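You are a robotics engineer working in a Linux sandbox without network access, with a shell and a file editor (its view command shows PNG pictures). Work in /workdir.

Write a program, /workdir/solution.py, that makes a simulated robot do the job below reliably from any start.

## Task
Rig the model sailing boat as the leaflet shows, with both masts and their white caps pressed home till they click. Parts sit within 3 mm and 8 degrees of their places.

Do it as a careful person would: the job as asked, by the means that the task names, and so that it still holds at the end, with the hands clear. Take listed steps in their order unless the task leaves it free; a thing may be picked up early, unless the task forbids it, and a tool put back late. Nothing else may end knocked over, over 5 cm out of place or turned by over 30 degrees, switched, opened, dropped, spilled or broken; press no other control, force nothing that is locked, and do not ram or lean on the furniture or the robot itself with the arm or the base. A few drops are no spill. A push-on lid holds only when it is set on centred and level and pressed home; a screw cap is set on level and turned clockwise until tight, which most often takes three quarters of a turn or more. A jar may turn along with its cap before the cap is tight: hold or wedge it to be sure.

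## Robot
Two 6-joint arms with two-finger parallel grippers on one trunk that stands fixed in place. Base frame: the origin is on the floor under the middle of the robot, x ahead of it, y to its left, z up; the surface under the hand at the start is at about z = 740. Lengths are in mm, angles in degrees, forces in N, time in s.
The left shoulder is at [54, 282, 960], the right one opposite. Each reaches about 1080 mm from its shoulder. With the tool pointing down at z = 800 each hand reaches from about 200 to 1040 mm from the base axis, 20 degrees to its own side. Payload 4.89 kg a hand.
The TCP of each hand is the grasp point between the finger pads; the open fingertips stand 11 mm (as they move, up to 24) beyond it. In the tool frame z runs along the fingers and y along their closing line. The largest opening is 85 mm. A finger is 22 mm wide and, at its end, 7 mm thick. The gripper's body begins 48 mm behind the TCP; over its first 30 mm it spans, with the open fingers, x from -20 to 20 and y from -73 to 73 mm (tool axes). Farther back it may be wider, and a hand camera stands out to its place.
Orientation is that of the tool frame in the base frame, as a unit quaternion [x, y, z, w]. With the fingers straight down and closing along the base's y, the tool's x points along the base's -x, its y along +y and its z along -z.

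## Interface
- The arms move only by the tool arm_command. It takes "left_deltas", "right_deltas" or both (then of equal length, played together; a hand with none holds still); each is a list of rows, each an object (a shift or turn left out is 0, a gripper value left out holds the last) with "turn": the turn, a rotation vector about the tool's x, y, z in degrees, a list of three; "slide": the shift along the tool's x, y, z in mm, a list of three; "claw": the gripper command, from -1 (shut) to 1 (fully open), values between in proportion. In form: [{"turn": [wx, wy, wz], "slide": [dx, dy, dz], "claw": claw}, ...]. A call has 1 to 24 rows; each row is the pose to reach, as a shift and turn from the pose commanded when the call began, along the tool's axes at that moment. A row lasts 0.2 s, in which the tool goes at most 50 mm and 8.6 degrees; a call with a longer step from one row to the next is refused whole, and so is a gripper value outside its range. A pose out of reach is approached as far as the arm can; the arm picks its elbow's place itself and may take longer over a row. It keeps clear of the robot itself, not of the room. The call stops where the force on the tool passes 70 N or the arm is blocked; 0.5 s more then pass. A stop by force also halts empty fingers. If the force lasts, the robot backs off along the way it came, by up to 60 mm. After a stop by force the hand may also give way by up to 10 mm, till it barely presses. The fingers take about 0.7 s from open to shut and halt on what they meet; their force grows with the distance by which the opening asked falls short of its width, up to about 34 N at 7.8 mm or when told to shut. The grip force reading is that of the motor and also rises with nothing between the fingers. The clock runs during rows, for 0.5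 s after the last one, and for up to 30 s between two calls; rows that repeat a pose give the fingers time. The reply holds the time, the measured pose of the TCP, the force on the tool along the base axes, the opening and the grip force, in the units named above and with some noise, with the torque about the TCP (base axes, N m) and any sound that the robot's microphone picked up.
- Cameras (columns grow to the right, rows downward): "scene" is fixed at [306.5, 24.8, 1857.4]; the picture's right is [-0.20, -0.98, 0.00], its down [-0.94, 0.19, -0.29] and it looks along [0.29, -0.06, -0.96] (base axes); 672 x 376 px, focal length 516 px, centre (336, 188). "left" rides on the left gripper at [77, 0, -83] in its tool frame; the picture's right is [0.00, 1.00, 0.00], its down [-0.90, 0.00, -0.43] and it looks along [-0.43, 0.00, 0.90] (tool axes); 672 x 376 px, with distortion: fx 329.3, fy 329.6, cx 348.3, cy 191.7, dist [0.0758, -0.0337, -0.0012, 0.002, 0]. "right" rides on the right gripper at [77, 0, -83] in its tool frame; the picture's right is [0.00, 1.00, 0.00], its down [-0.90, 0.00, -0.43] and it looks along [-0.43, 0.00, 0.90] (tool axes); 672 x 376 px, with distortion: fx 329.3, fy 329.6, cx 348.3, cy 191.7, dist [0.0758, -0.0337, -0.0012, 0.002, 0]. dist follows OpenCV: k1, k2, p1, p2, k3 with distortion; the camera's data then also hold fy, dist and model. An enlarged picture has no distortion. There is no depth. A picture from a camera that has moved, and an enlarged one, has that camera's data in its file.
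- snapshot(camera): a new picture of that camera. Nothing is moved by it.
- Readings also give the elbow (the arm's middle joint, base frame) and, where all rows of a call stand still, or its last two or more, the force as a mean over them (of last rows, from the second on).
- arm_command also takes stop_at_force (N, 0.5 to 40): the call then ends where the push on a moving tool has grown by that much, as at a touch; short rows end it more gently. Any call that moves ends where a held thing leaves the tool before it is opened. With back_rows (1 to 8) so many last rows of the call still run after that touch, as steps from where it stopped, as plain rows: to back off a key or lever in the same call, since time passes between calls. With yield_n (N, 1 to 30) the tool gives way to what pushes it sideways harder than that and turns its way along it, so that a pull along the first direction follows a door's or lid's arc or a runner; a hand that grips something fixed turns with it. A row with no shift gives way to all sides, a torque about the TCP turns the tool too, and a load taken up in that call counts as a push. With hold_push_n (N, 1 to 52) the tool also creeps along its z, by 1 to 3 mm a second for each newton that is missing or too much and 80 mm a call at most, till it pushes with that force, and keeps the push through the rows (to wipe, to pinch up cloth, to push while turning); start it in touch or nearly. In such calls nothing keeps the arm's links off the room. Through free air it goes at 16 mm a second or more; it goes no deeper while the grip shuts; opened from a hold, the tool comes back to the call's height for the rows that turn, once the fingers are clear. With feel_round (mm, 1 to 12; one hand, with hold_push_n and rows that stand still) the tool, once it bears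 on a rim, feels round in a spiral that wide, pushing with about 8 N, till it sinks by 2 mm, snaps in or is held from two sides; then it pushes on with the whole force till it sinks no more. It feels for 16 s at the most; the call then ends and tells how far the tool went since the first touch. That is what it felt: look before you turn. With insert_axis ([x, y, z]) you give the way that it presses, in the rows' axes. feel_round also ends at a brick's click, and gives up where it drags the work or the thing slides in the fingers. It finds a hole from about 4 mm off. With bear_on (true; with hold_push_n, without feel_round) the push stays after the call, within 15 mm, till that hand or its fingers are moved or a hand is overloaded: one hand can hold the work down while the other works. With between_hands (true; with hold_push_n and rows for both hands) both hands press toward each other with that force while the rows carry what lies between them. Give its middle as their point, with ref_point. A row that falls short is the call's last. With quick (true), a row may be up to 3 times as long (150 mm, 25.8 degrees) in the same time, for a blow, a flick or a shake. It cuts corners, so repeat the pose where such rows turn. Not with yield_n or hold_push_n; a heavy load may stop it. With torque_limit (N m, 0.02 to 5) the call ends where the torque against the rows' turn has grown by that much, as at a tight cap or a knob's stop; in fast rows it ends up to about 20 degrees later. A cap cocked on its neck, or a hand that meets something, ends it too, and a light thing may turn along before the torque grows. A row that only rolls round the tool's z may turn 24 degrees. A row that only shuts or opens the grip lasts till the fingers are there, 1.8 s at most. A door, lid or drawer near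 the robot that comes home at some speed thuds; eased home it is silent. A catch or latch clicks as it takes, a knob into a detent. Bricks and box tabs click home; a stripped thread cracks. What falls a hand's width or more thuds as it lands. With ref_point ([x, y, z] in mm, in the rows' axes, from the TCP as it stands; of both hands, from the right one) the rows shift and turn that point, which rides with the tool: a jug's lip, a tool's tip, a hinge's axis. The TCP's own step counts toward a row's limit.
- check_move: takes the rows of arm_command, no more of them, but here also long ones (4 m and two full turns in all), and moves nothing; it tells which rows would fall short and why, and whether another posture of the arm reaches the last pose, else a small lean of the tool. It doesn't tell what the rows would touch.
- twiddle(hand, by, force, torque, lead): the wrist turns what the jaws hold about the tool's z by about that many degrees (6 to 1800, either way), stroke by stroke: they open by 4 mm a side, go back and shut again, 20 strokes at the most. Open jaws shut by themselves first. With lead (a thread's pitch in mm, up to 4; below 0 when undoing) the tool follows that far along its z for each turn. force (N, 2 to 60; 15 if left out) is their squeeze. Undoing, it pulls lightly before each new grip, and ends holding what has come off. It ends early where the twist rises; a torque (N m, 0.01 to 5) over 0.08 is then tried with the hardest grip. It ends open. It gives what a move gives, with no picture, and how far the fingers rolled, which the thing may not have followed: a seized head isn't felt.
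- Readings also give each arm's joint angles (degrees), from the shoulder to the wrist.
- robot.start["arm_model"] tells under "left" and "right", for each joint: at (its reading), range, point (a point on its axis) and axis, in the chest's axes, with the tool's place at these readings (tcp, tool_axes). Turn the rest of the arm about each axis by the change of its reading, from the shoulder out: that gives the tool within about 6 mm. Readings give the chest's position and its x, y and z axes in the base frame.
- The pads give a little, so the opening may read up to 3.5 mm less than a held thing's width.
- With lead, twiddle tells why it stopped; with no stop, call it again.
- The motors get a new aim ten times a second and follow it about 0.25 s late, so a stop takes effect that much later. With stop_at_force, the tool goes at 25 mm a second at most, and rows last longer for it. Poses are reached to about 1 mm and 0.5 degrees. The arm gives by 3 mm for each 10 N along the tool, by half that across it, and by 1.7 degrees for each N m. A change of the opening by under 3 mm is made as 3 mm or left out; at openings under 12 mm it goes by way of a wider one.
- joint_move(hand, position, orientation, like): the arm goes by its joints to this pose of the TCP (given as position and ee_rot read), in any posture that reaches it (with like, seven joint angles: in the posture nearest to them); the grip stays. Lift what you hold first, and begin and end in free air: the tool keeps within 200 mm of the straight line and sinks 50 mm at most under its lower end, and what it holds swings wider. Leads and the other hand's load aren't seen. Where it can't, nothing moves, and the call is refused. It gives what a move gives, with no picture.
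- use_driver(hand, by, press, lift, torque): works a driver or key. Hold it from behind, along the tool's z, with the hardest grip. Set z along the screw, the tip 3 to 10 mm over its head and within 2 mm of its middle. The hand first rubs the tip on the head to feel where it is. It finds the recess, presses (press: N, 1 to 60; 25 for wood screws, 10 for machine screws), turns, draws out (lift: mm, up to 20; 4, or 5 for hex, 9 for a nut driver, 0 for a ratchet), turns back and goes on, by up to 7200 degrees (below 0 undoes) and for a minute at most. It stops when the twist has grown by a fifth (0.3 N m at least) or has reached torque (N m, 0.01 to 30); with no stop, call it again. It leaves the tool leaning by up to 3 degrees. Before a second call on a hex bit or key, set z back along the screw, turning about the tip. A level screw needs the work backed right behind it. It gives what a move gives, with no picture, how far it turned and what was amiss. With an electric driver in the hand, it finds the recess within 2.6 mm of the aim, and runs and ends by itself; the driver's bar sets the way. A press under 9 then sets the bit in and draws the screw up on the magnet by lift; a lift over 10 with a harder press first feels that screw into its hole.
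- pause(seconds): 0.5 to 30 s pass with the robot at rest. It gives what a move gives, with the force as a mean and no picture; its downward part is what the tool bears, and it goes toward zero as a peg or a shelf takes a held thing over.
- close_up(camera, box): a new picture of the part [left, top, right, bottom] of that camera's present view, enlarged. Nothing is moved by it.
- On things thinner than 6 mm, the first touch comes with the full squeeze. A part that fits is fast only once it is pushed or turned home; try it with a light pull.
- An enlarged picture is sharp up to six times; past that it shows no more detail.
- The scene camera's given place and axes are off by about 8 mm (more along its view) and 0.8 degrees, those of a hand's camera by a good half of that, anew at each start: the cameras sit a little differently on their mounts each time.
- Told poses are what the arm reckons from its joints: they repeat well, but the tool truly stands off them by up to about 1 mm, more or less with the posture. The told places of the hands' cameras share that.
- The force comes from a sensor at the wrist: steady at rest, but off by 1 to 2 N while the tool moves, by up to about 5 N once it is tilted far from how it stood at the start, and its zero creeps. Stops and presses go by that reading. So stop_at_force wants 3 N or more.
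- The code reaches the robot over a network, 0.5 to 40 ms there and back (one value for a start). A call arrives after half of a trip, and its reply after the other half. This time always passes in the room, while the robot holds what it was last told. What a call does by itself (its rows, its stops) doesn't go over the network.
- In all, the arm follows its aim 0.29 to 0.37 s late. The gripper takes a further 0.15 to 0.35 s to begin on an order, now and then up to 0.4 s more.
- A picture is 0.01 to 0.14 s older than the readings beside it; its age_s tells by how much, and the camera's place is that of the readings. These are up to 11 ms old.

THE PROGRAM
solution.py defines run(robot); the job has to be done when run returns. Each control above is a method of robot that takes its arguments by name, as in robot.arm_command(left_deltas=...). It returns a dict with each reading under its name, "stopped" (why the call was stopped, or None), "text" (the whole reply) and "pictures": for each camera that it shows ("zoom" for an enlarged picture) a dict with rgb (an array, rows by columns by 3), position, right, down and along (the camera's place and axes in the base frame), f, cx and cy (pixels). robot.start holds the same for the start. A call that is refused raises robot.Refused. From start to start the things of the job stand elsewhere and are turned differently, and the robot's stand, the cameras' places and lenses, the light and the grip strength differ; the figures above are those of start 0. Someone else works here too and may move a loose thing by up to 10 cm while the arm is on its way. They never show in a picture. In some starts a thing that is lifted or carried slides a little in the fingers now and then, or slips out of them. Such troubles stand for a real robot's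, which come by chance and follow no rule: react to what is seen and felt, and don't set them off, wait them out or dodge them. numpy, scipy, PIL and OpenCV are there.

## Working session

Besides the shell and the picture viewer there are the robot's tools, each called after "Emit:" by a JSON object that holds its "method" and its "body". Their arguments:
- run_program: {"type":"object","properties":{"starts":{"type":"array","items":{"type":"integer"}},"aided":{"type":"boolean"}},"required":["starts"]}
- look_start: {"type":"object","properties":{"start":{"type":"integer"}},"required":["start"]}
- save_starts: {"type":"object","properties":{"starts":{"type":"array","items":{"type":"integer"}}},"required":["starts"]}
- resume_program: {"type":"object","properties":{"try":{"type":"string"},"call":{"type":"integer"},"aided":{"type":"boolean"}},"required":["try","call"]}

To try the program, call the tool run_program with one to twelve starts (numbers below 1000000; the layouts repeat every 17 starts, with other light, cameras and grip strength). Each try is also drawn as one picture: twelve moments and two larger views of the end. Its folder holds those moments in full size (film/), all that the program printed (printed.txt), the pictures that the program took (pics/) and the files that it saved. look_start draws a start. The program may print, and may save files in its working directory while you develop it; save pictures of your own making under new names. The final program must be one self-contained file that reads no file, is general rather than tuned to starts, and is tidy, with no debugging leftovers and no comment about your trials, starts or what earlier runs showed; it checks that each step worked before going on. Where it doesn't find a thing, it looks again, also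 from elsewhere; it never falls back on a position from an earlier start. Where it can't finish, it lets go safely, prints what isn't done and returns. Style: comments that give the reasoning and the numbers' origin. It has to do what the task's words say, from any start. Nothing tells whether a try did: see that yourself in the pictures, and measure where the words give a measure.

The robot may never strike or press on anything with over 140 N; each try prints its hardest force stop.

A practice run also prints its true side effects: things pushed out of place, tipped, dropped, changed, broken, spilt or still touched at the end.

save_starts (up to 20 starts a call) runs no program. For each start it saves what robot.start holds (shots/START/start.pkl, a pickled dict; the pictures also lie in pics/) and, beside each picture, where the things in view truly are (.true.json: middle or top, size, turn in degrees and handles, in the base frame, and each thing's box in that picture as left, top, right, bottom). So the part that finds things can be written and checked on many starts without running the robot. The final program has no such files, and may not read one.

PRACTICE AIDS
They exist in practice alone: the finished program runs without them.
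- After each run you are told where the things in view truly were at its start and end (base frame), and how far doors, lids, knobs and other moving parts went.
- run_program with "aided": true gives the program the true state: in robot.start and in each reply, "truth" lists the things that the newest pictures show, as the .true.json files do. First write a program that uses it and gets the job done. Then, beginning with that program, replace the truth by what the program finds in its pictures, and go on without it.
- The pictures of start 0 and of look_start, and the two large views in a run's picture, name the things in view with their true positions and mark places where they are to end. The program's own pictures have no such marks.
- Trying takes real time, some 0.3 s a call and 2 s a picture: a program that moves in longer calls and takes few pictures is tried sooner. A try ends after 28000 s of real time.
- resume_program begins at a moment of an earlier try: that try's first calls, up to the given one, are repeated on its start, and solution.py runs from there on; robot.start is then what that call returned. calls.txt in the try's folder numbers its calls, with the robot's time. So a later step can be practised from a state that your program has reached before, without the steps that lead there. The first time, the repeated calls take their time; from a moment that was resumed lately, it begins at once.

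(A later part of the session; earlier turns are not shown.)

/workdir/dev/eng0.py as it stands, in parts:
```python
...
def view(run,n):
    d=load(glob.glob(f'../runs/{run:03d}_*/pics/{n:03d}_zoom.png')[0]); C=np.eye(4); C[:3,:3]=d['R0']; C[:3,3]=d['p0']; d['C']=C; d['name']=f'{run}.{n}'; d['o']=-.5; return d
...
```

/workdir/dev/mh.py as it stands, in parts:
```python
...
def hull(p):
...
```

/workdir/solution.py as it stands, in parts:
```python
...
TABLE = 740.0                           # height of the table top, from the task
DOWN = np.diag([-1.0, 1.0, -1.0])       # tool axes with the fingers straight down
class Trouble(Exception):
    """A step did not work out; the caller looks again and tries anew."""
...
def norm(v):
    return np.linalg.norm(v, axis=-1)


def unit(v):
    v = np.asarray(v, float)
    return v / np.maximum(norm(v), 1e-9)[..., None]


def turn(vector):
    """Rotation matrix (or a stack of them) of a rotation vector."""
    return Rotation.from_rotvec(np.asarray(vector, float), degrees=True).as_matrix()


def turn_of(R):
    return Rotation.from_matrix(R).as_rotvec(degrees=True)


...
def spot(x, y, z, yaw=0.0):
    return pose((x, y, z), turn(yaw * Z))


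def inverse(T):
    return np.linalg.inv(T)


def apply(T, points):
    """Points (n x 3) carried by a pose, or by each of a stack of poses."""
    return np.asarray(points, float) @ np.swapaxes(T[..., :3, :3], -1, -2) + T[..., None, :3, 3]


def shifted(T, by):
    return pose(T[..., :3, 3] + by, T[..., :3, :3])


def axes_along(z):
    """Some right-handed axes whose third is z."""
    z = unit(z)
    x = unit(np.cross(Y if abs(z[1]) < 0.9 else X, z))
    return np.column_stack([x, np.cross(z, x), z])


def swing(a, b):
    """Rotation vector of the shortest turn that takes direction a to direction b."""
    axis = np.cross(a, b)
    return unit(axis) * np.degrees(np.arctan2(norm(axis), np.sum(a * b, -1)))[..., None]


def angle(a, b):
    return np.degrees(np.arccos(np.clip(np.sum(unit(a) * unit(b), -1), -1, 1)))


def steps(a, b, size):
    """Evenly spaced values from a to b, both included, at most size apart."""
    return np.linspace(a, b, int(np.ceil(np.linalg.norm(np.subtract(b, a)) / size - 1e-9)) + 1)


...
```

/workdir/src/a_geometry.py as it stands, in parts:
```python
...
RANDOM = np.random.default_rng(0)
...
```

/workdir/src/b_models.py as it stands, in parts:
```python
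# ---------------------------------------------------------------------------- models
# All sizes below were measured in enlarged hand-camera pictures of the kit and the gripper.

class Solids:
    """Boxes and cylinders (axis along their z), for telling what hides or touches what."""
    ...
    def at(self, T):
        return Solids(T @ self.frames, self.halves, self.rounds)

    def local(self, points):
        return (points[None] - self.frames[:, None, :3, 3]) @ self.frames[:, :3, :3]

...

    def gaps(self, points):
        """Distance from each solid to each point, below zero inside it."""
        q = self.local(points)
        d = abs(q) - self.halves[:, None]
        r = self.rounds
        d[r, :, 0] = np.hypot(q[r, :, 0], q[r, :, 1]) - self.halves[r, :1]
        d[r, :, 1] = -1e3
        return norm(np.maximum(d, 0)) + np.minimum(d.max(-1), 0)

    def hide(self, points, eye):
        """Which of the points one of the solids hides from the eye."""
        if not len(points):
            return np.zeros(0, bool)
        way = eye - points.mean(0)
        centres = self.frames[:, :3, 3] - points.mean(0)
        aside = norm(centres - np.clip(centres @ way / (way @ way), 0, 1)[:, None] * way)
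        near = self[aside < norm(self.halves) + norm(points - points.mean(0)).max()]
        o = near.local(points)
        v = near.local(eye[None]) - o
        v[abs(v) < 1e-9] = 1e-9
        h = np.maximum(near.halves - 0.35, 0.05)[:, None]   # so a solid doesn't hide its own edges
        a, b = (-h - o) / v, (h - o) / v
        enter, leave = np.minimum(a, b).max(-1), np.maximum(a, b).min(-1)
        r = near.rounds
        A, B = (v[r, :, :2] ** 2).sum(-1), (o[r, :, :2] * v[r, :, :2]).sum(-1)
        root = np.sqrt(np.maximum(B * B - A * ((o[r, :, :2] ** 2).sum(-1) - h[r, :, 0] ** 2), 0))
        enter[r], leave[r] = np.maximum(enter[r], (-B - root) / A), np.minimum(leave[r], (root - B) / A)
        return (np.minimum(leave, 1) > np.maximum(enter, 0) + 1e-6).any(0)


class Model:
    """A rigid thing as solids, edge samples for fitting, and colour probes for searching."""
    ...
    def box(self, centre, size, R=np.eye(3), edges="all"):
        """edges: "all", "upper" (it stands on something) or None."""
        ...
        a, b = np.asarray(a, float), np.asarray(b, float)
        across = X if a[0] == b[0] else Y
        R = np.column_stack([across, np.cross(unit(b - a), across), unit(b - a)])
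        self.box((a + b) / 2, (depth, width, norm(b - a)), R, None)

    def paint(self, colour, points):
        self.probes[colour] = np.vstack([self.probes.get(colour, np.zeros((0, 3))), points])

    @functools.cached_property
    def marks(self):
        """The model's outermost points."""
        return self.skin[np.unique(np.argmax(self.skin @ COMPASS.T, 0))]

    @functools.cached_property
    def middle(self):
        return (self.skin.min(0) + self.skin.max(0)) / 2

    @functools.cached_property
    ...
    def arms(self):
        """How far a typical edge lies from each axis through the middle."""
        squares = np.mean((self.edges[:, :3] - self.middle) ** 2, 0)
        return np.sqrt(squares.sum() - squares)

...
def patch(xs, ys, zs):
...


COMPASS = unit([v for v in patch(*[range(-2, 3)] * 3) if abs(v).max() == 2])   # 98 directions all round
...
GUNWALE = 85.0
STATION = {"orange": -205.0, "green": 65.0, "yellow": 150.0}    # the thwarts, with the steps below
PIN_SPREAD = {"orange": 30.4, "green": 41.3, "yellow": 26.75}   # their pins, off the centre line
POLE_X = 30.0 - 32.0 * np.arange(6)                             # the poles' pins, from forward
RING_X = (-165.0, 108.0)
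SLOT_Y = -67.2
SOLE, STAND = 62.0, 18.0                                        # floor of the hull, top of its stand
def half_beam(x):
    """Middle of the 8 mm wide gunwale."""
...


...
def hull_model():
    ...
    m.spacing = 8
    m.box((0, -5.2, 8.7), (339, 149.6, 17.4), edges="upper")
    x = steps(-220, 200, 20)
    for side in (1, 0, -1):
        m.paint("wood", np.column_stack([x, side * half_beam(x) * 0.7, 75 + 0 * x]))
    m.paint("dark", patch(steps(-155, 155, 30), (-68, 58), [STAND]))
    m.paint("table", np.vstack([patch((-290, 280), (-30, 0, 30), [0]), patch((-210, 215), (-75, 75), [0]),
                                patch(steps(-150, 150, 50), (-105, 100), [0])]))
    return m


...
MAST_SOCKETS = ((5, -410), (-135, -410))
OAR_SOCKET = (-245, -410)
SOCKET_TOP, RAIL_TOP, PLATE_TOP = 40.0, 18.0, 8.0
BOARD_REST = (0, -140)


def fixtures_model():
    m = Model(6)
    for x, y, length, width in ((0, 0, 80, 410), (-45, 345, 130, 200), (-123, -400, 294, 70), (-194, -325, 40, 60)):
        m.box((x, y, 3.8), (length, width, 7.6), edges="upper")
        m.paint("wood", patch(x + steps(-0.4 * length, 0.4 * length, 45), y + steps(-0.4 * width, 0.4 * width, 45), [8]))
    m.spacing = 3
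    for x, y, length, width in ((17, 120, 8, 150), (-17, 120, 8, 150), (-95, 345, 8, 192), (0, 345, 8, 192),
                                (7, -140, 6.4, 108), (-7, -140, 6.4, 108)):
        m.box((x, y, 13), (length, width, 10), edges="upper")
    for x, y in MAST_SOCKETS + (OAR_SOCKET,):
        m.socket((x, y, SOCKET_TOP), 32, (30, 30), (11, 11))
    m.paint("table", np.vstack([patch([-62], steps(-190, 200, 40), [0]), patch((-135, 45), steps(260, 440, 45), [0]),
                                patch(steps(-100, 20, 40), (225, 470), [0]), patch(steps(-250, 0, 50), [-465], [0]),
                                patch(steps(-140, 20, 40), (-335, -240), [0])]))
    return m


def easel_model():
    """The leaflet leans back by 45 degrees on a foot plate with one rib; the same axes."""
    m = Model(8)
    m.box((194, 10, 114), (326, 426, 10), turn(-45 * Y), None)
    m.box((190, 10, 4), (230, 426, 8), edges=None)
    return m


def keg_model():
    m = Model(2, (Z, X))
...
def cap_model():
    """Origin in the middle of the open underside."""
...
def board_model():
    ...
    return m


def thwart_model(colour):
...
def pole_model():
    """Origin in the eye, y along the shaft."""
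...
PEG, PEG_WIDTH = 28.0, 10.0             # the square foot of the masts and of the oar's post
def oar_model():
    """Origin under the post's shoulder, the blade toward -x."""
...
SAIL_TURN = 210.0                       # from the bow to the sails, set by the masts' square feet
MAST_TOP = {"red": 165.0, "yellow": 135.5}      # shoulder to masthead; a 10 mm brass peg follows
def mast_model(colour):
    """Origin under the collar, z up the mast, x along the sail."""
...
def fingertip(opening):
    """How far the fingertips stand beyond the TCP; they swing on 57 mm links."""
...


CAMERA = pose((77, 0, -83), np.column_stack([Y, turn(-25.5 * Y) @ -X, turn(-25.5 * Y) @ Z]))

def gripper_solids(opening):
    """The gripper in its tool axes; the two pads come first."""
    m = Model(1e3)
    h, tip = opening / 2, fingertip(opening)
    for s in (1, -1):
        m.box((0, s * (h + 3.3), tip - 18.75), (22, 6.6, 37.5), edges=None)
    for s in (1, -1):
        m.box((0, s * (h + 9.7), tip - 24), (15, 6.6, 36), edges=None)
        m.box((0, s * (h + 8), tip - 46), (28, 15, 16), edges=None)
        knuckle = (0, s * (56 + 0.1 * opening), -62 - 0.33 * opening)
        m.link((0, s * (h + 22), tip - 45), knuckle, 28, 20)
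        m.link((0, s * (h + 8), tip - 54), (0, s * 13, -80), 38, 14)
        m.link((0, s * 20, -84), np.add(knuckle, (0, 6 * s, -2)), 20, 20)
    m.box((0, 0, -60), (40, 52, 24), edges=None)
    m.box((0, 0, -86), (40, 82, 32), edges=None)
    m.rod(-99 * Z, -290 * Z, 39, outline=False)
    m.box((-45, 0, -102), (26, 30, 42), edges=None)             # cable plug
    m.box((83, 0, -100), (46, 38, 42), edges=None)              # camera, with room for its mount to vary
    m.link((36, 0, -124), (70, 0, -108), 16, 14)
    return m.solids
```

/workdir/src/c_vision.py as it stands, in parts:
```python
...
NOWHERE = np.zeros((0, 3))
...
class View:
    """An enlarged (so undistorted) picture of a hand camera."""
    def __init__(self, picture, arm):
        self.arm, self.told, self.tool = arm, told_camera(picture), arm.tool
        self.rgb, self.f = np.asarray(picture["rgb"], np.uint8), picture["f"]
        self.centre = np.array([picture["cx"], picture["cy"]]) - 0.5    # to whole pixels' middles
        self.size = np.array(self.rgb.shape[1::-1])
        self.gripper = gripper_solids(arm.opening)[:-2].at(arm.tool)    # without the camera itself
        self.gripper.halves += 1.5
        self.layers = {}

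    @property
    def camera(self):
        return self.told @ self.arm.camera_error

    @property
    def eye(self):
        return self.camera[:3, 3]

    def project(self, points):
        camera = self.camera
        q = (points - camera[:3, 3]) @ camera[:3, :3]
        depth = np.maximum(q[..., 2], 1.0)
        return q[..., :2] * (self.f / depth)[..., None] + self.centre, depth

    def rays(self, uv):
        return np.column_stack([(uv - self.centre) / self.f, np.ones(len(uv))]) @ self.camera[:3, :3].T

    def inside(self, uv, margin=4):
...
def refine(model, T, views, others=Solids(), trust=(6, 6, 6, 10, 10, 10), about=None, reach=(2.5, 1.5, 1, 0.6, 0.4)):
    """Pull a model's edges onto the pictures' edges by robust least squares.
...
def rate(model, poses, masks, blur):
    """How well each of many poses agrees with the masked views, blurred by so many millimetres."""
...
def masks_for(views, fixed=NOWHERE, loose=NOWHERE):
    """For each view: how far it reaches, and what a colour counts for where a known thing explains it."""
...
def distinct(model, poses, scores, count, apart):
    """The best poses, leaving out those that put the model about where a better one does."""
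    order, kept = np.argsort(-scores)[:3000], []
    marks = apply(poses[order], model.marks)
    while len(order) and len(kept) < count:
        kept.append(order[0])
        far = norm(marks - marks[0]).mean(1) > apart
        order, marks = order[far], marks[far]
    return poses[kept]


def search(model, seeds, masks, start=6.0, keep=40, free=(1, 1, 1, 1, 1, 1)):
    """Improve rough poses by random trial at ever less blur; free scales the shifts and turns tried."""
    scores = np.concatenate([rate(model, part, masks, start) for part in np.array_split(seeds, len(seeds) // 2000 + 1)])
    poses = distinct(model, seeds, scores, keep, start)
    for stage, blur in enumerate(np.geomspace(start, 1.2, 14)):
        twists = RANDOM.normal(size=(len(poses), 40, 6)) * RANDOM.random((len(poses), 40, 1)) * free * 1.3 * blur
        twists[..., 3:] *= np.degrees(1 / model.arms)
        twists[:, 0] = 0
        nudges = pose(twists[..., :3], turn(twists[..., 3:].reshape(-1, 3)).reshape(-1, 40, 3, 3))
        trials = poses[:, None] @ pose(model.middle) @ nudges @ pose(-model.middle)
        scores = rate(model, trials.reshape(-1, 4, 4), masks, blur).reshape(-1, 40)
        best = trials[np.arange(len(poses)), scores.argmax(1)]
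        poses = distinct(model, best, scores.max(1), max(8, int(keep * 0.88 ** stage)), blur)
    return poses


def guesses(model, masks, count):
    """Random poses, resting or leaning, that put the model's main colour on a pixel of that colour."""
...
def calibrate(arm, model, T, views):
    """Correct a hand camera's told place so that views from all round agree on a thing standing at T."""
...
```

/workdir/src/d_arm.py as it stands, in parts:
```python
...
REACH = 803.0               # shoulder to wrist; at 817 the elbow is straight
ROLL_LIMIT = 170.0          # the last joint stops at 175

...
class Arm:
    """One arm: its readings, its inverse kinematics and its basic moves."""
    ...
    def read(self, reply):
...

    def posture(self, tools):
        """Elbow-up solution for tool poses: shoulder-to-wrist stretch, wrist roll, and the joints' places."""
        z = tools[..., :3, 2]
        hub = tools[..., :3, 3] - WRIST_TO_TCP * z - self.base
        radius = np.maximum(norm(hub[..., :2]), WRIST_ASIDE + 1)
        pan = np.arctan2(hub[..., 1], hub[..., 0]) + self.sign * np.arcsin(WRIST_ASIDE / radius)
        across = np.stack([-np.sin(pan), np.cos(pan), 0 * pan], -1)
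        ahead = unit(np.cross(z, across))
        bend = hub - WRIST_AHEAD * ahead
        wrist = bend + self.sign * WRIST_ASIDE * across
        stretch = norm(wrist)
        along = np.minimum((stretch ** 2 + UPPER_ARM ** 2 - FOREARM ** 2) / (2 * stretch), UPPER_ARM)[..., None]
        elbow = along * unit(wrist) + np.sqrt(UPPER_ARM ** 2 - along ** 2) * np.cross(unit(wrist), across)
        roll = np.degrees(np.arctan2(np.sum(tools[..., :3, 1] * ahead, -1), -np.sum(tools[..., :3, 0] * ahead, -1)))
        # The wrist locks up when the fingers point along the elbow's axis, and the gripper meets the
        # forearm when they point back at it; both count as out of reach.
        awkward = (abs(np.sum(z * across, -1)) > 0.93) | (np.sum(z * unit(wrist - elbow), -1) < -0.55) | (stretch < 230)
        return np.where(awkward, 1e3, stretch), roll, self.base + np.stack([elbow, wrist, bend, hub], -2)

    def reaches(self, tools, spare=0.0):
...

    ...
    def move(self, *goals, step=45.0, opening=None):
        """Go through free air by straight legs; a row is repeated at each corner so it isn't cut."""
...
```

```bash
cd /workdir && cat > src/e_scene.py <<'E'


# ---------------------------------------------------------------------------- the things on the table

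class Thing:
    """A model and its pose, which is kept relative to whatever carries it."""

    def __init__(self, name, model):
        self.name, self.model = name, model
        self.offset = self.carrier = None

    @property
    def pose(self):
        return self.offset if self.carrier is None else self.carrier.pose @ self.offset

    @property
    def middle(self):
        return apply(self.pose, self.model.middle[None])[0]

    def put(self, T, carrier=None):
        self.carrier, self.offset = carrier, T if carrier is None else inverse(carrier.pose) @ T


Grip = collections.namedtuple("Grip", "tool point width cost")


def grips_at(points, closings, width, bites, cost=0.0):
    """Every way, 15 degrees apart, to pinch at the points; bite is how far the fingertips go past them."""
    for point, closing, bite, around in itertools.product(points, closings, bites, range(0, 360, 15)):
        z = turn(around * closing) @ axes_along(closing)[:, 0]
        R = np.column_stack([np.cross(closing, z), closing, z])
        yield Grip(pose(point + (bite - fingertip(width)) * z, R), point, width, cost + 0.3 * (max(bites) - bite))


def round_about(axis, step):
    return turn(np.arange(0, 360, step)[:, None] * axis)


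class Part(Thing):
    """A part of the kit.

    It belongs at goal in the frame of its base.  It first meets its seat when it is entry above
    that, at its points mating.  twins are its symmetries, rests its places in the fixtures.
    """

    def __init__(self, name, model, base, goal, entry, mating, grips, twins=(np.eye(3),), rests=(), clicks=False):
        super().__init__(name, model)
        self.base, self.goal, self.entry, self.mating = base, goal, entry, np.array(mating, float)
        self.grips, self.twins, self.rests, self.clicks = list(grips), pose(R=twins), rests, clicks
        self.done = False


def kit_for(hull):
    """The parts in the leaflet's order."""
    half_turns = turn([0 * Z, 180 * Z])
    radial = round_about(Z, 15)[:, :, 0]
    parts = [Part("name board", board_model(), hull, spot(0, SLOT_Y, STAND + 16), 11, patch((-55, 55), [0], [-16]),
                  [*grips_at(patch([0], [0], [12]), (Y, -Y), 6, (3, 6)), *grips_at(patch((-30, 30), [0], [12]), (Y, -Y), 6, (3, 6), 3),
                   *grips_at(patch((-42, 42), [0], [0]), (Z, -Z), 32, (2,), 3)],
                  rests=[spot(*BOARD_REST, PLATE_TOP + 16, -90)])]
    keg = keg_model()
    for x, name in zip(RING_X, ("aft keg", "forward keg")):
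        parts.append(Part(name, keg, hull, spot(x, 0, SOLE + 18), 71 - SOLE, [0 * Z],
                          grips_at(patch([0], [0], (-7, 7)), radial, 22, (4, 8)),
                          np.vstack([round_about(Z, 30), round_about(Z, 30) @ turn(180 * X)])))
    thwarts = {}
    for colour, rest in zip(STATION, (64, 120, 176)):
        spread = PIN_SPREAD[colour]
        grips = [grip for y in (0, 10, -10, 20, -20) for grip in grips_at([y * Y], (X, -X), 26, (2.5, 5), abs(y) / 8)]
        grips += grips_at([spread * Y, -spread * Y], (Z, -Z), 6.8, (6,), 8)
        thwarts[colour] = Part(colour + " thwart", thwart_model(colour), hull, spot(STATION[colour], 0, GUNWALE + 3.5), 12,
                               [spread * Y, -spread * Y], grips, np.vstack([half_turns, half_turns @ turn(180 * X)]),
                               [spot(0, rest, RAIL_TOP + 3.4, 90)])
    parts += thwarts.values()
    pole = pole_model()
    for i, x in enumerate(POLE_X):
        grips = [grip for y in (25, 40, 55, 70, 110)
                 for grip in grips_at([y * Y], round_about(Y, 15)[:, :, 0], 10.7, (4,), abs(y - 50) / 8)]
        parts.append(Part(f"pole {i + 1}", pole, hull, spot(x, -half_beam(x), GUNWALE + 5.5), 16, [0 * Y, 2 * half_beam(x) * Y],
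                          grips, turn([0 * Y, 180 * Y]), [spot(-118, 265 + 32 * k, RAIL_TOP + 5.5, -90) for k in range(6)]))
    foot = [-PEG * Z]
    parts.append(Part("steering oar", oar_model(), thwarts["orange"], spot(0, 0, 3.5), PEG, foot,
                      [*grips_at([24 * Z], (Y, -Y), 15.7, (6, 10)), *grips_at([9 * Z], (Y, -Y), 15.7, (5,), 4),
                       *grips_at([(-50, 0, 10.7)], (Y, -Y), 8, (3,), 12)], rests=[spot(*OAR_SOCKET, SOCKET_TOP, -90)]))
    masts = []
    for name, colour, thwart, socket in zip(("mainsail", "foresail"), MAST_TOP, ("green", "yellow"), MAST_SOCKETS):
        top = MAST_TOP[colour]
        grips = [*grips_at([(top - 13) * Z], radial, 12, (4.5, 10)), *grips_at([20 * Z], radial, 12, (4.5,), 4),
                 *grips_at(patch([0], [0], (45, 80)), (Y, -Y), 12, (4.5,), 2)]
        masts.append(Part(name, mast_model(colour), thwarts[thwart], spot(0, 0, 3.5, SAIL_TURN), PEG, foot, grips,
                          rests=[spot(*socket, SOCKET_TOP, SAIL_TURN - 90) @ pose(R=turn(2 * Y))], clicks=True))
    cap = cap_model()
    return parts + masts + [Part(mast.name + "'s cap", cap, mast, spot(0, 0, top), 10, [0 * Z],
                                 grips_at([8 * Z], radial, 18, (3, 5.5)), round_about(Z, 30), clicks=True)
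                            for mast, top in zip(masts, MAST_TOP.values())]


class Scene:
    """What is known of the table, and whether an arm can pass there."""

    def __init__(self, robot):
        self.robot = robot
        self.arms = [Arm(robot, "left"), Arm(robot, "right")]
        self.hull, self.fixtures = Thing("hull", hull_model()), Thing("fixtures", fixtures_model())
        self.easel = Thing("easel", easel_model())
        self.parts = kit_for(self.hull)

    def known(self, *but):
        things = [self.hull, self.fixtures, self.easel] + self.parts
        return [thing for thing in things if thing.offset is not None and thing not in but]

    def solids(self, *but):
        return sum((thing.model.solids.at(thing.pose) for thing in self.known(*but)), Solids())

    def skin(self, *but):
        return np.vstack([NOWHERE] + [apply(thing.pose, thing.model.skin) for thing in self.known(*but)])

    def load(self, arm):
        return next((part for part in self.parts if part.carrier is arm), None)

    def on_table(self, points):
        x, y, _ = apply(inverse(self.fixtures.pose), points).T
        return (x > TABLE_X[0]) & (x < TABLE_X[1]) & (y > TABLE_Y[0]) & (y < TABLE_Y[1])

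    def obstacles(self, arm, *but):
        """Surface points of all that an arm must not touch, the other arm too."""
        other = self.arms[1 - self.arms.index(arm)]
        return np.vstack([self.skin(self.load(arm), *but), other.skin(other.tool, other.opening)])

    def clearance(self, arm, tools, opening, points, load=None, enough=-1e3):
        """Least gap from the arm, and from a held part, to the table and the points; 30 at the most."""
        solids = gripper_solids(round(opening)) + (load.model.solids.at(load.offset) if load else Solids())
        corners = solids.corners().reshape(-1, 3)
        low, high, least = corners.min(0) - 30, corners.max(0) + 30, 30.0
        sparse = points[points[:, 2] > TABLE + 30][::7]
        for tool, joints in zip(tools, arm.posture(tools)[2]):
            q = (points - tool[:3, 3]) @ tool[:3, :3]
            q = q[((q > low) & (q < high)).all(1)]
            least = min(least, apply(tool, corners)[:, 2].min() - TABLE, solids.gap(q, 30), joints[:, 2].min() - LINK - TABLE)
            for a, b in itertools.pairwise(joints):
                along = np.clip((sparse - a) @ (b - a) / np.sum((b - a) ** 2), 0, 1)
                least = min(least, norm(sparse - a - along[:, None] * (b - a)).min() - LINK)
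            if least < enough:
                break
        return least

    def route(self, arm, goal, opening):
        """Corners of a clear way to the goal: straight, else over the top, else round by the side."""
        start, load, points = arm.tool, self.load(arm), self.obstacles(arm)
        margin = min(22, self.clearance(arm, np.array([start, goal]), opening, points, load) - 1.5)

        def corner(T, height, inward):
            by = inward * unit((arm.base - T[:3, 3]) * (1, 1, 0))
            return shifted(T, by + max(0, height - T[2, 3]) * Z)

        def routes():
            yield [goal]
            for rise, inward in sorted(itertools.product(range(0, 330, 45), (0, 70, 150)), key=sum):
                height = min(start[2, 3], goal[2, 3]) + rise
                yield [corner(start, height, inward), corner(goal, height, inward), goal]
            for _ in range(150):
                a, b = (shifted(T, RANDOM.uniform((-120, -120, 0), (120, 120, 200))) for T in (start, goal))
                between = pose(RANDOM.uniform((400, -350, 950), (800, 350, 1200)), arm.between(a, b, 1e3, 40)[0, :3, :3])
                yield [a, between, b, goal] if RANDOM.random() < 0.5 else [a, b, goal]

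        for corners in routes():
            tools = np.vstack([arm.between(a, b, 18) for a, b in itertools.pairwise([start] + corners)])
            if arm.reaches(tools, -6).all() and self.clearance(arm, tools, opening, points, load, margin) >= margin:
                return corners
        raise Trouble(f"no clear way for the {arm.side} arm")

    def travel(self, arm, goal, opening=None):
        """Move through free air, setting the fingers on the way unless they hold something."""
        loaded = self.load(arm) is not None
        corners = self.route(arm, goal, arm.opening if opening is None else max(opening, arm.opening))
        arm.move(*corners, step=30 if loaded else 45, opening=None if loaded else opening)

    def give_way(self, to):
        """Park the other arm."""
        arm = self.arms[1 - self.arms.index(to)]
        if norm(arm.tool[:3, 3] - arm.home[:3, 3]) > 20 and not self.load(arm):
            self.travel(arm, arm.home)
E
cat > src/f_looking.py <<'E'


# ---------------------------------------------------------------------------- looking

SURE = 0.6          # share of its edges that a true fit meets; false ones stay near 0.4 to 0.5


def sighting(target, ways, yaws, distance, dip=19.0):
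    """Tool poses whose camera looks at the target from the given directions.

    The line of sight runs dip degrees off the tool's axis, which is well above the fingers in the picture.
    """
    R = turn(swing(-Z, -ways)) @ turn(np.multiply.outer(yaws, Z)) @ DOWN @ turn(dip * Y)
    return pose(target + distance * ways - R @ CAMERA[:3, 3], R)


def jittered(model, T, shift, twist, count=800):
    spread = RANDOM.normal(size=(count, 6)) * np.repeat([shift, twist], 3) * RANDOM.random((count, 1))
    return T @ pose(model.middle + spread[:, :3], turn(spread[:, 3:])) @ pose(-model.middle)


class Lookout(Scene):
    """Finds the things with the hand cameras."""

    def shoot(self, arm, points, margin=14.0):
        """An enlarged picture of the points, with a margin in millimetres round them."""
        whole = self.robot.start["pictures"][arm.side]
        size = np.array(np.shape(whole["rgb"])[1::-1], float)
        q = apply(inverse(arm.tool @ arm.mount @ arm.camera_error), points)
        depth = np.maximum(q[:, 2:], 30)
        uv, pad = q[:, :2] / depth * whole["f"] + (whole["cx"], whole["cy"]), margin / depth * whole["f"]
        low, high = np.clip((uv - pad).min(0), 0, size), np.clip((uv + pad).max(0), 0, size)
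        extent = size * np.clip(max((high - low) / size), 0.2, 1)
        corner = np.clip((low + high - extent) / 2, 0, size - extent)
        return self.zoom(arm, np.concatenate([corner, corner + extent]))

    def zoom(self, arm, box):
        reply = self.robot.close_up(camera=arm.side, box=[int(round(v)) for v in box])
        return View(reply["pictures"]["zoom"], arm)

    def viewpoints(self, arm, target, distance):
        slant, bearing, yaw = patch((5, 20, 35, 50), range(0, 360, 30), range(0, 360, 30)).T
        ways = (turn(bearing[:, None] * Z) @ turn(slant[:, None] * Y))[:, :, 2]
        tools = sighting(target, ways, yaw, distance)
        ok = arm.reaches(tools, 8) & (tools[:, 2, 2] < -0.55)
        return tools[ok], ways[ok]

    def look(self, points, but=(), unlike=(), arms=None, like=None, margin=14.0):
        """Picture the points from a viewpoint that sees them well and differs from the directions unlike."""
        target = points.mean(0)
        distance = 170 + 1.2 * (norm(points - target).max() + margin)
        options = []
        for arm in arms or [arm for arm in self.arms if not self.load(arm)]:
            for further in (0, 70, 150):
                tools, ways = self.viewpoints(arm, target, distance + further)
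                near = arm.tool if like is None else like
                cost = (further / 6 + angle(ways, Z) / 3 + angle(tools[:, :3, 2], -Z) / 4 + norm(tools[:, :3, 3] - near[:3, 3]) / 40
                        + abs(arm.posture(tools)[1] - arm.posture(near)[1]) / 12)
                for way in unlike:
                    cost += 2 * np.maximum(32 - angle(ways, way), 0)
                options += [(c, arm, tool) for c, tool in zip(cost, tools)]
        solids, skin, best = self.solids(*but), self.skin(), (np.inf,)
        for cost, arm, tool in sorted(options, key=lambda option: option[0])[:400]:
            if cost > best[0]:
                break
            cost += 80 * solids.hide(points, (tool @ CAMERA)[:3, 3]).mean()
            if cost < best[0] and self.clearance(arm, tool[None], 85, skin) > 25:
                best = cost, arm, tool
        if len(best) == 1:
            raise Trouble("no viewpoint")
        self.give_way(best[1])
        self.travel(*best[1:], 60)
        return self.shoot(best[1], points, margin)

    def survey(self):
        """Picture the whole table from 470 mm above it, in overlapping strips and from alternate sides."""
        views = []
        for arm in self.arms:
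            if self.load(arm):
                continue
            self.give_way(arm)
            for x, y in ((600, 550), (780, 420), (600, 290), (760, 160), (600, 30)):
                eye, aim = np.array([x, arm.sign * y, TABLE + 470]), np.array([x / 2 + 360, arm.sign * y, TABLE])
                self.travel(arm, sighting(aim, unit(eye - aim), -arm.sign * 90.0, norm(eye - aim), 15), 85)
                views += [self.zoom(arm, box) for box in ((0, 30, 356, 229), (316, 30, 672, 229))]
        return views

    def candidates(self, thing, views, hints=(), anywhere=False):
        """Possible poses of a thing, best first: near the hinted poses, or anywhere in the views."""
        model, riders = thing.model, [part for part in self.parts if part.carrier is thing]
        solids = self.solids(thing, *riders)
        masks = masks_for(views, self.skin(*[t for t in self.known() if t is not self.fixtures]),
                          self.skin(self.fixtures, thing, *riders))
        poses = list(hints)
        for hint in hints:
            poses += list(search(model, jittered(model, hint, 8, 8), masks, 3.5, 16))
        if anywhere:
            seeds = guesses(model, masks, 20000)
            seeds = seeds[self.on_table(apply(seeds, model.middle[None])[:, 0])]
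            poses += list(search(model, seeds, masks, keep=50)) if len(seeds) else []
        fits = [refine(model, T, views, solids) for T in poses]
        fits = [fit for fit in fits if self.plausible(thing, fit.pose, solids)]
        if not fits:
            return []
        poses = np.array([fit.pose for fit in fits])
        merits = np.array([fit.support for fit in fits]) + 0.3 * rate(model, poses, masks, 1.2)
        return [fits[i] for i in distinct(model, poses, merits, 6, 6)]

    def plausible(self, thing, T, solids):
        """A thing can't be inside another or in the table, and doesn't hang in the air."""
        skin = apply(T, thing.model.skin[::3])
        gap, height = solids.gap(skin, 10), skin[:, 2].min() - TABLE
        return gap > -3 and height > -4 and min(gap, height) < 6

    def confirm(self, thing, T, arms=None, like=None):
        """Look closely from two sides at where a part should be; note its pose if it is there or near by."""
        views, marks = [], apply(T, thing.model.marks)
        for _ in range(2):
            views.append(self.look(marks, [thing], [unit(view.eye - marks.mean(0)) for view in views], arms, like))
        for anywhere in (False, True):
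            fits = self.candidates(thing, views, [T], anywhere)
            if fits and fits[0].support > SURE:
                thing.put(fits[0].pose)
                return True
        return False

    def find(self, part, views=None):
        """Look for a part where it was, then round that place, then all over the table."""
        last, part.offset, part.carrier = part.pose, None, None
        if last is not None and self.confirm(part, last):
            return
        for attempt in range(3):
            if attempt or views is None:
                views = self.survey() if attempt or last is None else self.look_round(last[:3, 3])
            rests = [self.fixtures.pose @ rest for rest in part.rests]
            for fit in self.candidates(part, views, rests, anywhere=True)[:4]:
                if self.confirm(part, fit.pose):
                    return
        raise Trouble(f"the {part.name} was not found")

    def look_round(self, place):
        """Three wide views of the table within 150 mm of a place."""
        points, views = np.append(place[:2], TABLE + 20) + patch((-90, 90), (-90, 90), [0]), []
        for _ in range(3):
            views.append(self.look(points, self.parts, [unit(view.eye - points.mean(0)) for view in views], margin=60))
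        return views

    def find_standing(self, thing, views, within_x, within_y):
        """The hull or the fixtures, which stand level on the table, turned any way."""
        x, y, yaw = patch(steps(*within_x, 25), steps(*within_y, 25), range(0, 360, 10)).T
        seeds = pose(np.column_stack([x, y, TABLE + 0 * x]), turn(yaw[:, None] * Z))
        masks = masks_for(views, loose=self.skin(thing, self.fixtures, *self.parts))
        fits = [refine(thing.model, T, views, trust=(8, 8, 2, 0.3, 0.3, 3))
                for T in search(thing.model, seeds, masks, 14, 30, (1, 1, 0, 0, 0, 1))]
        merits = rate(thing.model, np.array([fit.pose for fit in fits]), masks, 2.5)
        return fits[merits.argmax()]

    def calibrate_camera(self, arm):
        """Five views of the hull, turned as far from each other as the arm allows."""
        target = apply(self.hull.pose, [GUNWALE * Z])[0]
        tools = self.viewpoints(arm, target, 330)[0]
        tools = tools[(tools[:, 2, 3] > TABLE + 270) & (tools[:, 2, 2] < -0.75)]    # above the masts and the easel
        chosen = [tools[tools[:, 2, 2].argmin()]]
        while len(chosen) < 5:
            apart = np.min([norm(turn_of(tools[:, :3, :3] @ T[:3, :3].T)) for T in chosen], 0)
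            chosen.append(tools[apart.argmax()])
        self.give_way(arm)
        views = []
        for tool in sorted(chosen, key=lambda T: arm.posture(T)[1]):
            self.travel(arm, tool, 85)
            views.append(self.zoom(arm, (150, 30, 550, 254)))
        self.hull.put(calibrate(arm, self.hull.model, self.hull.pose, views))

    def take_stock(self):
        """Find everything, and calibrate both cameras on the way."""
        for arm in self.arms:
            arm.move(shifted(arm.tool, (TABLE + 390 - arm.tool[2, 3]) * Z), arm.home, opening=85)
        views = self.survey()
        self.hull.put(self.find_standing(self.hull, views, (400, 1000), (-350, 350)).pose)
        for arm in self.arms[::-1]:
            self.calibrate_camera(arm)
        self.fixtures.put(self.find_standing(self.fixtures, views, (400, 1000), (-200, 200)).pose)
        self.easel.put(self.fixtures.pose)
        doubtful = []
        # Big things first: what they explain can no longer pass for a keg or a cap.
        for part in sorted(self.parts, key=lambda part: -part.model.radius):
            rests = [self.fixtures.pose @ rest for rest in part.rests]
            rests = [T for T in rests if self.plausible(part, T, self.solids())][:1]
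            fits = self.candidates(part, views, rests)
            if not fits or fits[0].support < SURE + 0.1:
                fits = self.candidates(part, views, rests, anywhere=True)
            if fits and fits[0].support > SURE - 0.1:
                part.put(fits[0].pose)
            if not fits or fits[0].support < SURE + 0.1 or part.model.radius < 25:
                doubtful.append(part)
        for part in doubtful:
            self.find(part, views)
E
python - <<'E'
s=open('/workdir/src/c_vision.py').read()
s=s.replace('''    """The best poses, leaving out those that put the model about where a better one does."""''','''    """Indices of the best poses, leaving out those that put the model about where a better one does."""''')
s=s.replace("    return poses[kept]","    return kept")
s=s.replace("poses = distinct(model, seeds, scores, keep, start)","poses = seeds[distinct(model, seeds, scores, keep, start)]")
s=s.replace("poses = distinct(model, best, scores.max(1), max(8, int(keep * 0.88 ** stage)), blur)","poses = best[distinct(model, best, scores.max(1), max(5, int(keep * 0.88 ** stage)), blur)]")
s=s.replace("gripper_solids(arm.opening)[:-2].at(arm.tool)    # without the camera itself","gripper_solids(round(arm.opening))[:-2].at(arm.tool)     # without the camera itself")
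s=s.replace("self.gripper.halves += 1.5","self.gripper.halves = self.gripper.halves + 1.2")
open('/workdir/src/c_vision.py','w').write(s)
s=open('/workdir/src/b_models.py').read()
old=s[s.index("    def gaps(self, points):"):s.index("    def hide(")]
s=s.replace(old,'''    def gap(self, points, limit):
        """Least distance from a solid to a point, below zero inside it, and at most limit."""
        if not len(points):
            return limit
        corners = self.corners()
        near = self[((corners.min(1) < points.max(0) + limit) & (corners.max(1) > points.min(0) - limit)).all(1)]
        q, r = near.local(points), near.rounds
        d = abs(q) - near.halves[:, None]
        d[r, :, 0] = np.hypot(q[r, :, 0], q[r, :, 1]) - near.halves[r, :1]
        d[r, :, 1] = -1e3
        d = d[d.max(-1) < limit]
        return (norm(np.maximum(d, 0)) + np.minimum(d.max(-1), 0)).min(initial=limit)

''')
s=s.replace("def gripper_solids(","@functools.cache\ndef gripper_solids(")
s=s.replace("BOARD_REST = (0, -140)\n","BOARD_REST = (0, -140)\nTABLE_X, TABLE_Y = (-560, 300), (-600, 620)\n")
s=s.replace('''    m.box((190, 10, 4), (230, 426, 8), edges=None)
''','''    m.box((190, 10, 4), (230, 426, 8), edges=None)
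    m.spacing = 14                                              # the next table, with its own easel and toy
    m.box((-40, -810, 114), (326, 426, 10), turn(-45 * Y), None)
    m.box((-130, -720, 70), (860, 200, 140), edges=None)
''')
open('/workdir/src/b_models.py','w').write(s)
s=open('/workdir/src/d_arm.py').read()
s=s.replace('''ROLL_LIMIT = 170.0 ''','''LINK = 62.0                 # radius that covers the links and their joint housings
ROLL_LIMIT = 170.0 ''')
s=s.replace('''    def posture(self, tools):''','''    @property
    def pose(self):
        return self.tool

    def skin(self, tool, opening):
        """Surface points of the gripper and, roughly, of the links from the elbow on."""
        axes = np.vstack([steps(a, b, 25) for a, b in itertools.pairwise(self.posture(tool)[2])])
        return np.vstack([apply(tool, gripper_model(round(opening)).skin), (axes[:, None] + 50 * COMPASS[::3]).reshape(-1, 3)])

    def posture(self, tools):''')
open('/workdir/src/d_arm.py','w').write(s)
s=open('/workdir/src/b_models.py').read()
s=s.replace("def gripper_solids(opening)","def gripper_model(opening)").replace("    m = Model(1e3)\n    h, tip","    m = Model(6)\n    h, tip").replace("    return m.solids","    return m")
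open('/workdir/src/b_models.py','w').write(s)
for f in ('c_vision','e_scene'):
    s=open(f'/workdir/src/{f}.py').read()
    s=s.replace("gripper_solids(round(arm.opening))[:-2]","gripper_model(round(arm.opening)).solids[:-2]").replace("gripper_solids(round(opening))","gripper_model(round(opening)).solids")
    open(f'/workdir/src/{f}.py','w').write(s)
E
cat > dev/log.py <<'E'


# ---- development only: logging
import pickle, time, sys
np.set_printoptions(precision=2, suppress=True, linewidth=170)
def brief(T): return f'{T[:3,3].round(1)} yaw {np.degrees(np.arctan2(T[1,0],T[0,0])):.1f} tilt {angle(T[:3,2],Z):.1f}'
LOG = dict(views=[], n=0, t=0)
_zoom = Lookout.zoom
def zoom(self, arm, box):
    v = _zoom(self, arm, box); v.n = len(LOG['views'])
    LOG['views'].append(dict(side=arm.side, told=v.told, f=v.f, centre=v.centre, tool=arm.tool, opening=arm.opening, err=arm.camera_error,
                             things={t.name: t.pose for t in self.known()}))
    pickle.dump(LOG['views'], open('views.pkl', 'wb')); return v
Lookout.zoom = zoom
_cand = Lookout.candidates
def cand(self, thing, views, hints=(), anywhere=False):
    t = time.process_time(); f = _cand(self, thing, views, hints, anywhere)
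    print(f'  cand {thing.name} v{views[0].n}-{views[-1].n}', 'any' if anywhere else '', np.array([x.support for x in f[:3]]), brief(f[0].pose) if f else '', '%.1fs' % (time.process_time() - t), flush=True); return f
Lookout.candidates = cand
E
cat > dev/run1.py <<'E'
def run(robot):
    j=Lookout(robot); j.take_stock()
    print(brief(j.hull.pose),brief(j.fixtures.pose))
    b=j.parts[0]
    for side in (1,-1):
        P=apply(b.pose,b.model.marks); w=unit(b.pose[:3,1]*side+Z); j.look(P,[b],[Z,unit(Z+.5*X),unit(Z-.5*X),unit(Z+.6*Y),unit(Z-.6*Y),unit(Z-b.pose[:3,1]*side)])
E
cat src/*.py dev/log.py dev/run1.py > solution.py; python -c "
exec(open('/workdir/solution.py').read())
import time;t=time.time();k=kit_for(Thing('h',hull_model()));print(time.time()-t,[(p.name,len(p.grips),len(p.model.skin)) for p in k],len(gripper_model(20).skin),len(easel_model().skin),len(fixtures_model().skin))"
```

```text
2.053515672683716 [('name board', 384, 810), ('aft keg', 2304, 711), ('forward keg', 2304, 711), ('orange thwart', 576, 474), ('green thwart', 576, 614), ('yellow thwart', 576, 434), ('pole 1', 2880, 601), ('pole 2', 2880, 601), ('pole 3', 2880, 601), ('pole 4', 2880, 601), ('pole 5', 2880, 601), ('pole 6', 2880, 601), ('steering oar', 192, 980), ('mainsail', 1824, 4609), ('foresail', 1824, 2685), ("mainsail's cap", 1152, 384), ("foresail's cap", 1152, 384)] 4250 6918 7074
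```

Emit:
{"method": "run_program", "body": {"starts": [17,18]}}

```text
start 17: the program ran to its end; ended at 168 s after 80 calls; force stops 0; side effects: none; picture: runs/014_start17/film.png
truly, at the start (base frame, mm): model boat hull middle [575.0, -16.0, 790.0], turned -90.0 degrees; hiking pole middle [716.0, 400.0, 763.0], turned -90.0 degrees; hiking pole middle [716.0, 368.0, 763.0], turned -90.0 degrees; hiking pole middle [716.0, 336.0, 763.0], turned -90.0 degrees; hiking pole middle [716.0, 304.0, 763.0], turned -90.0 degrees; hiking pole middle [716.0, 272.0, 763.0], turned -90.0 degrees; hiking pole middle [716.0, 240.0, 763.0], turned -90.0 degrees; thwart middle [763.0, 146.0, 761.0], turned -85.0 degrees; thwart middle [765.0, 95.0, 761.0], turned -90.0 degrees; thwart middle [762.0, 47.0, 761.0], turned -91.0 degrees; water keg middle [693.0, -142.0, 751.0], turned 88.0 degrees; water keg middle [726.0, -213.0, 766.0], turned 154.0 degrees; name board middle [765.0, -165.0, 764.0], turned -90.0 degrees; steering oar middle [520.0, -384.0, 782.0], turned -90.0 degrees; mainsail middle [777.0, -371.0, 750.0], turned 179.0 degrees; foresail middle [606.0, -395.0, 837.0], turned -90.0 degrees
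truly, at the end (base frame, mm): model boat hull middle [575.0, -16.0, 790.0], turned -90.0 degrees; hiking pole middle [716.0, 400.0, 763.0], turned -90.0 degrees; hiking pole middle [716.0, 368.0, 763.0], turned -90.0 degrees; hiking pole middle [716.0, 336.0, 763.0], turned -90.0 degrees; hiking pole middle [716.0, 304.0, 763.0], turned -90.0 degrees; hiking pole middle [716.0, 272.0, 763.0], turned -90.0 degrees; hiking pole middle [716.0, 240.0, 763.0], turned -90.0 degrees; thwart middle [763.0, 146.0, 761.0], turned -85.0 degrees; thwart middle [765.0, 95.0, 761.0], turned -90.0 degrees; thwart middle [762.0, 47.0, 761.0], turned -91.0 degrees; water keg middle [693.0, -142.0, 751.0], turned 88.0 degrees; water keg middle [726.0, -213.0, 766.0], turned 154.0 degrees; name board middle [765.0, -165.0, 764.0], turned -90.0 degrees; mainsail middle [777.0, -371.0, 750.0], turned 179.0 degrees; masthead cap middle [683.0, -232.0, 749.0], turned -12.0 degrees; masthead cap middle [468.0, -292.0, 749.0], turned -6.0 degrees
  cand mainsail v0-19  [0.18 0.19 0.16] [ 754.5 -450.9  790.9] yaw 102.5 tilt 5.2 0.9s
  cand mainsail v0-19 any [0.87 0.22 0.17] [ 706.  -441.5  756.7] yaw -1.9 tilt 92.1 4.5s
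  cand foresail v0-19  [0.84] [ 630.1 -434.   780.3] yaw 119.7 tilt 2.3 0.4s
  cand steering oar v0-19  [0.8] [ 520.9 -433.9  780.3] yaw -89.6 tilt 2.8 0.4s
  cand pole 1 v0-19  [0.86] [648.3 242.3 764.8] yaw -90.0 tilt 1.7 0.6s
  cand pole 2 v0-19  [0.86] [648.3 242.3 764.8] yaw -90.0 tilt 1.8 0.6s
  cand pole 3 v0-19  [0.86] [648.3 242.3 764.8] yaw -90.0 tilt 1.7 0.5s
  cand pole 4 v0-19  [0.86] [648.3 242.3 764.7] yaw -90.1 tilt 1.2 0.5s
  cand pole 5 v0-19  [0.86] [648.3 242.3 764.7] yaw -90.1 tilt 1.7 0.6s
  cand pole 6 v0-19  [0.86] [648.3 242.3 764.8] yaw -90.0 tilt 1.7 0.6s
  cand name board v0-19  [0.91 0.81] [ 765.3 -165.   764.6] yaw -90.0 tilt 0.8 0.4s
  cand green thwart v0-19  [0.71] [766.2  96.9 761.1] yaw 89.9 tilt 4.6 0.3s
  cand orange thwart v0-19  [0.13] [765.7  39.4 760.6] yaw 89.6 tilt 3.4 0.4s
  cand orange thwart v0-19 any [0.13] [765.7  39.4 760.6] yaw 89.6 tilt 3.4 1.8s
  cand yellow thwart v0-19  [0.77] [764.3 147.9 763.1] yaw 94.9 tilt 2.2 0.4s
  cand aft keg v0-19  []  0.0s
  cand aft keg v0-19 any [0.73 0.71 0.68] [ 726.1 -212.8  768.6] yaw 130.8 tilt 0.6 1.2s
  cand forward keg v0-19  []  0.0s
  cand forward keg v0-19 any [0.86 0.41 0.42] [ 692.8 -141.8  751.3] yaw -89.9 tilt 89.3 1.2s
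  cand mainsail's cap v0-19  []  0.0s
  cand mainsail's cap v0-19 any [0.88 0.87 0.78] [ 682.8 -231.4  740.8] yaw 26.8 tilt 0.3 1.0s
  cand foresail's cap v0-19  []  0.0s
  cand foresail's cap v0-19 any [0.78 0.78 0.75] [ 468.  -291.3  741.2] yaw -56.2 tilt 2.8 1.0s
  cand orange thwart v0-19 any [0.13] [765.7  39.4 760.6] yaw 89.6 tilt 3.4 1.8s
  cand orange thwart v30-31  [0.88] [763.   48.7 762.3] yaw 89.1 tilt 0.7 0.2s
  cand aft keg v32-33  [0.91 0.91 0.87] [ 727.1 -212.1  766.5] yaw 100.0 tilt 0.4 0.2s
  cand forward keg v34-35  [0.84 0.83] [ 693.8 -141.   751.7] yaw -86.1 tilt 89.5 0.2s
  cand mainsail's cap v36-37  [0.87 0.87] [ 683.6 -230.6  740.9] yaw 21.4 tilt 0.6 0.2s
  cand foresail's cap v38-39  [0.71] [ 468.3 -291.6  740.4] yaw -72.8 tilt 1.8 0.2s
[581.2 -13.4 740.6] yaw -90.1 tilt 0.1 [765.6 -24.8 740.9] yaw -0.1 tilt 0.2

start 18: the program ran to its end; ended at 323 s after 198 calls; force stops 0; side effects: none; picture: runs/014_start18/film.png
truly, at the start (base frame, mm): model boat hull middle [908.0, -16.0, 790.0], turned 94.0 degrees; hiking pole middle [751.0, -453.0, 763.0], turned 88.0 degrees; hiking pole middle [733.0, -418.0, 763.0], turned 90.0 degrees; hiking pole middle [733.0, -386.0, 763.0], turned 90.0 degrees; hiking pole middle [733.0, -354.0, 763.0], turned 90.0 degrees; hiking pole middle [733.0, -322.0, 763.0], turned 90.0 degrees; hiking pole middle [733.0, -290.0, 763.0], turned 90.0 degrees; thwart middle [687.0, -200.0, 761.0], turned 89.0 degrees; thwart middle [685.0, -145.0, 761.0], turned 90.0 degrees; thwart middle [685.0, -89.0, 761.0], turned 90.0 degrees; water keg middle [780.0, -146.0, 758.0], turned 173.0 degrees; water keg middle [763.0, 247.0, 758.0], turned -26.0 degrees; name board middle [685.0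, 115.0, 764.0], turned 90.0 degrees; steering oar middle [930.0, 334.0, 782.0], turned 90.0 degrees; mainsail middle [595.0, 287.0, 746.0], turned -38.0 degrees; foresail middle [732.0, 414.0, 776.0], turned -171.0 degrees
truly, at the end (base frame, mm): model boat hull middle [908.0, -16.0, 790.0], turned 94.0 degrees; hiking pole middle [751.0, -453.0, 763.0], turned 88.0 degrees; hiking pole middle [733.0, -418.0, 763.0], turned 90.0 degrees; hiking pole middle [733.0, -386.0, 763.0], turned 90.0 degrees; hiking pole middle [733.0, -354.0, 763.0], turned 90.0 degrees; hiking pole middle [733.0, -322.0, 763.0], turned 90.0 degrees; hiking pole middle [733.0, -290.0, 763.0], turned 90.0 degrees; thwart middle [687.0, -200.0, 761.0], turned 89.0 degrees; thwart middle [685.0, -145.0, 761.0], turned 90.0 degrees; thwart middle [685.0, -89.0, 761.0], turned 90.0 degrees; water keg middle [780.0, -146.0, 758.0], turned 173.0 degrees; water keg middle [763.0, 247.0, 758.0], turned -26.0 degrees; name board middle [685.0, 115.0, 764.0], turned 90.0 degrees; steering oar middle [930.0, 334.0, 782.0], turned 90.0 degrees; mainsail middle [595.0, 287.0, 746.0], turned -38.0 degrees; foresail middle [732.0, 414.0, 776.0], turned -171.0 degrees
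 398.2 811.1] yaw -69.3 tilt 20.3 0.4s
  cand mainsail v36-37 any [0.51 0.17 0.12] [695.6 303.8 759.7] yaw 140.3 tilt 92.8 2.1s
  cand mainsail v38-57 any [0.6  0.38 0.08] [690.2 301.6 775.6] yaw 141.5 tilt 90.7 4.1s
  cand mainsail v58-59  [0.44] [691.1 300.2 773. ] yaw 141.4 tilt 90.3 0.3s
  cand mainsail v58-59 any [0.44 0.34 0.22] [691.1 300.2 773. ] yaw 141.4 tilt 90.3 2.1s
  cand mainsail v60-61  []  0.4s
  cand mainsail v60-61 any [0.39] [692.1 298.  778.5] yaw 141.7 tilt 102.2 2.1s
  cand mainsail v62-63  [0.11] [679.7 379.8 779.6] yaw -58.9 tilt 1.0 0.4s
  cand mainsail v62-63 any [0.11] [679.7 379.8 779.6] yaw -58.9 tilt 1.0 2.1s
  cand mainsail v64-83 any [0.19 0.16 0.12] [690.7 394.1 800.9] yaw -54.7 tilt 17.4 3.9s
  cand mainsail v84-85  [0.1  0.09] [693.4 389.1 805.7] yaw -49.1 tilt 21.2 0.4s
  cand mainsail v84-85 any [0.41 0.3  0.11] [693.8 300.1 748.5] yaw 139.4 tilt 78.8 1.9s
  cand mainsail v86-87  [0.18 0.1 ] [676.2 348.6 767.6] yaw -49.5 tilt 15.7 0.4s
  cand mainsail v86-87 any [0.18 0.1 ] [677.7 351.6 782.1] yaw -58.2 tilt 17.0 1.9s
  cand mainsail v88-89  [0.19 0.12] [679.6 351.3 779.9] yaw -58.4 tilt 14.6 0.4s
  cand mainsail v88-89 any [0.19 0.18 0.18] [666.9 350.5 772.5] yaw -50.3 tilt 18.1 2.0s
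  cand mainsail v90-91  [0.17 0.12] [693.4 396.8 798. ] yaw -74.3 tilt 14.7 0.4s
  cand mainsail v90-91 any [0.6  0.19 0.17] [700.8 312.2 769.7] yaw 141.8 tilt 93.0 1.8s
  cand foresail v0-19 any [0.29 0.25 0.23] [675.1   6.9 905.7] yaw -68.8 tilt 139.8 4.8s
  cand foresail v92-93  [0.21 0.23 0.12] [712.5  14.6 908.5] yaw -77.6 tilt 137.9 0.3s
  cand foresail v92-93 any [0.3  0.3  0.12] [706.2  -4.6 902.1] yaw -61.1 tilt 130.6 1.7s
  cand foresail v94-95  [0.1] [675.3  44.6 906.1] yaw -71.2 tilt 151.9 0.3s
  cand foresail v94-95 any [0.43 0.33 0.27] [675.5 202.4 822.7] yaw -60.8 tilt 122.3 1.7s
  cand foresail v96-97  [0.1  0.08] [833.3 401.5 769.8] yaw -72.3 tilt 3.7 0.3s
  cand foresail v96-97 any [0.61 0.56 0.37] [811.9 457.4 752.8] yaw -97.4 tilt 92.1 1.8s
  cand orange thwart v98-99  [0.9] [684.4 -90.7 761.8] yaw -90.3 tilt 0.2 0.2s
  cand aft keg v100-101  [0.88 0.78] [762.7 245.1 758.1] yaw 55.3 tilt 0.2 0.2s
  cand forward keg v102-103  [0.88] [ 779.6 -147.7  758.1] yaw 41.0 tilt 0.2 0.2s
  cand mainsail's cap v104-105  [0.87] [812.2 264.6 740.7] yaw -152.3 tilt 0.7 0.2s
  cand foresail's cap v106-107  [0.75] [653.9 357.5 749.1] yaw -42.9 tilt 87.2 0.2s
[902.7 -19.2 740.3] yaw 93.5 tilt 0.1 [684.3 -27.9 741.1] yaw -180.0 tilt 0.4
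```

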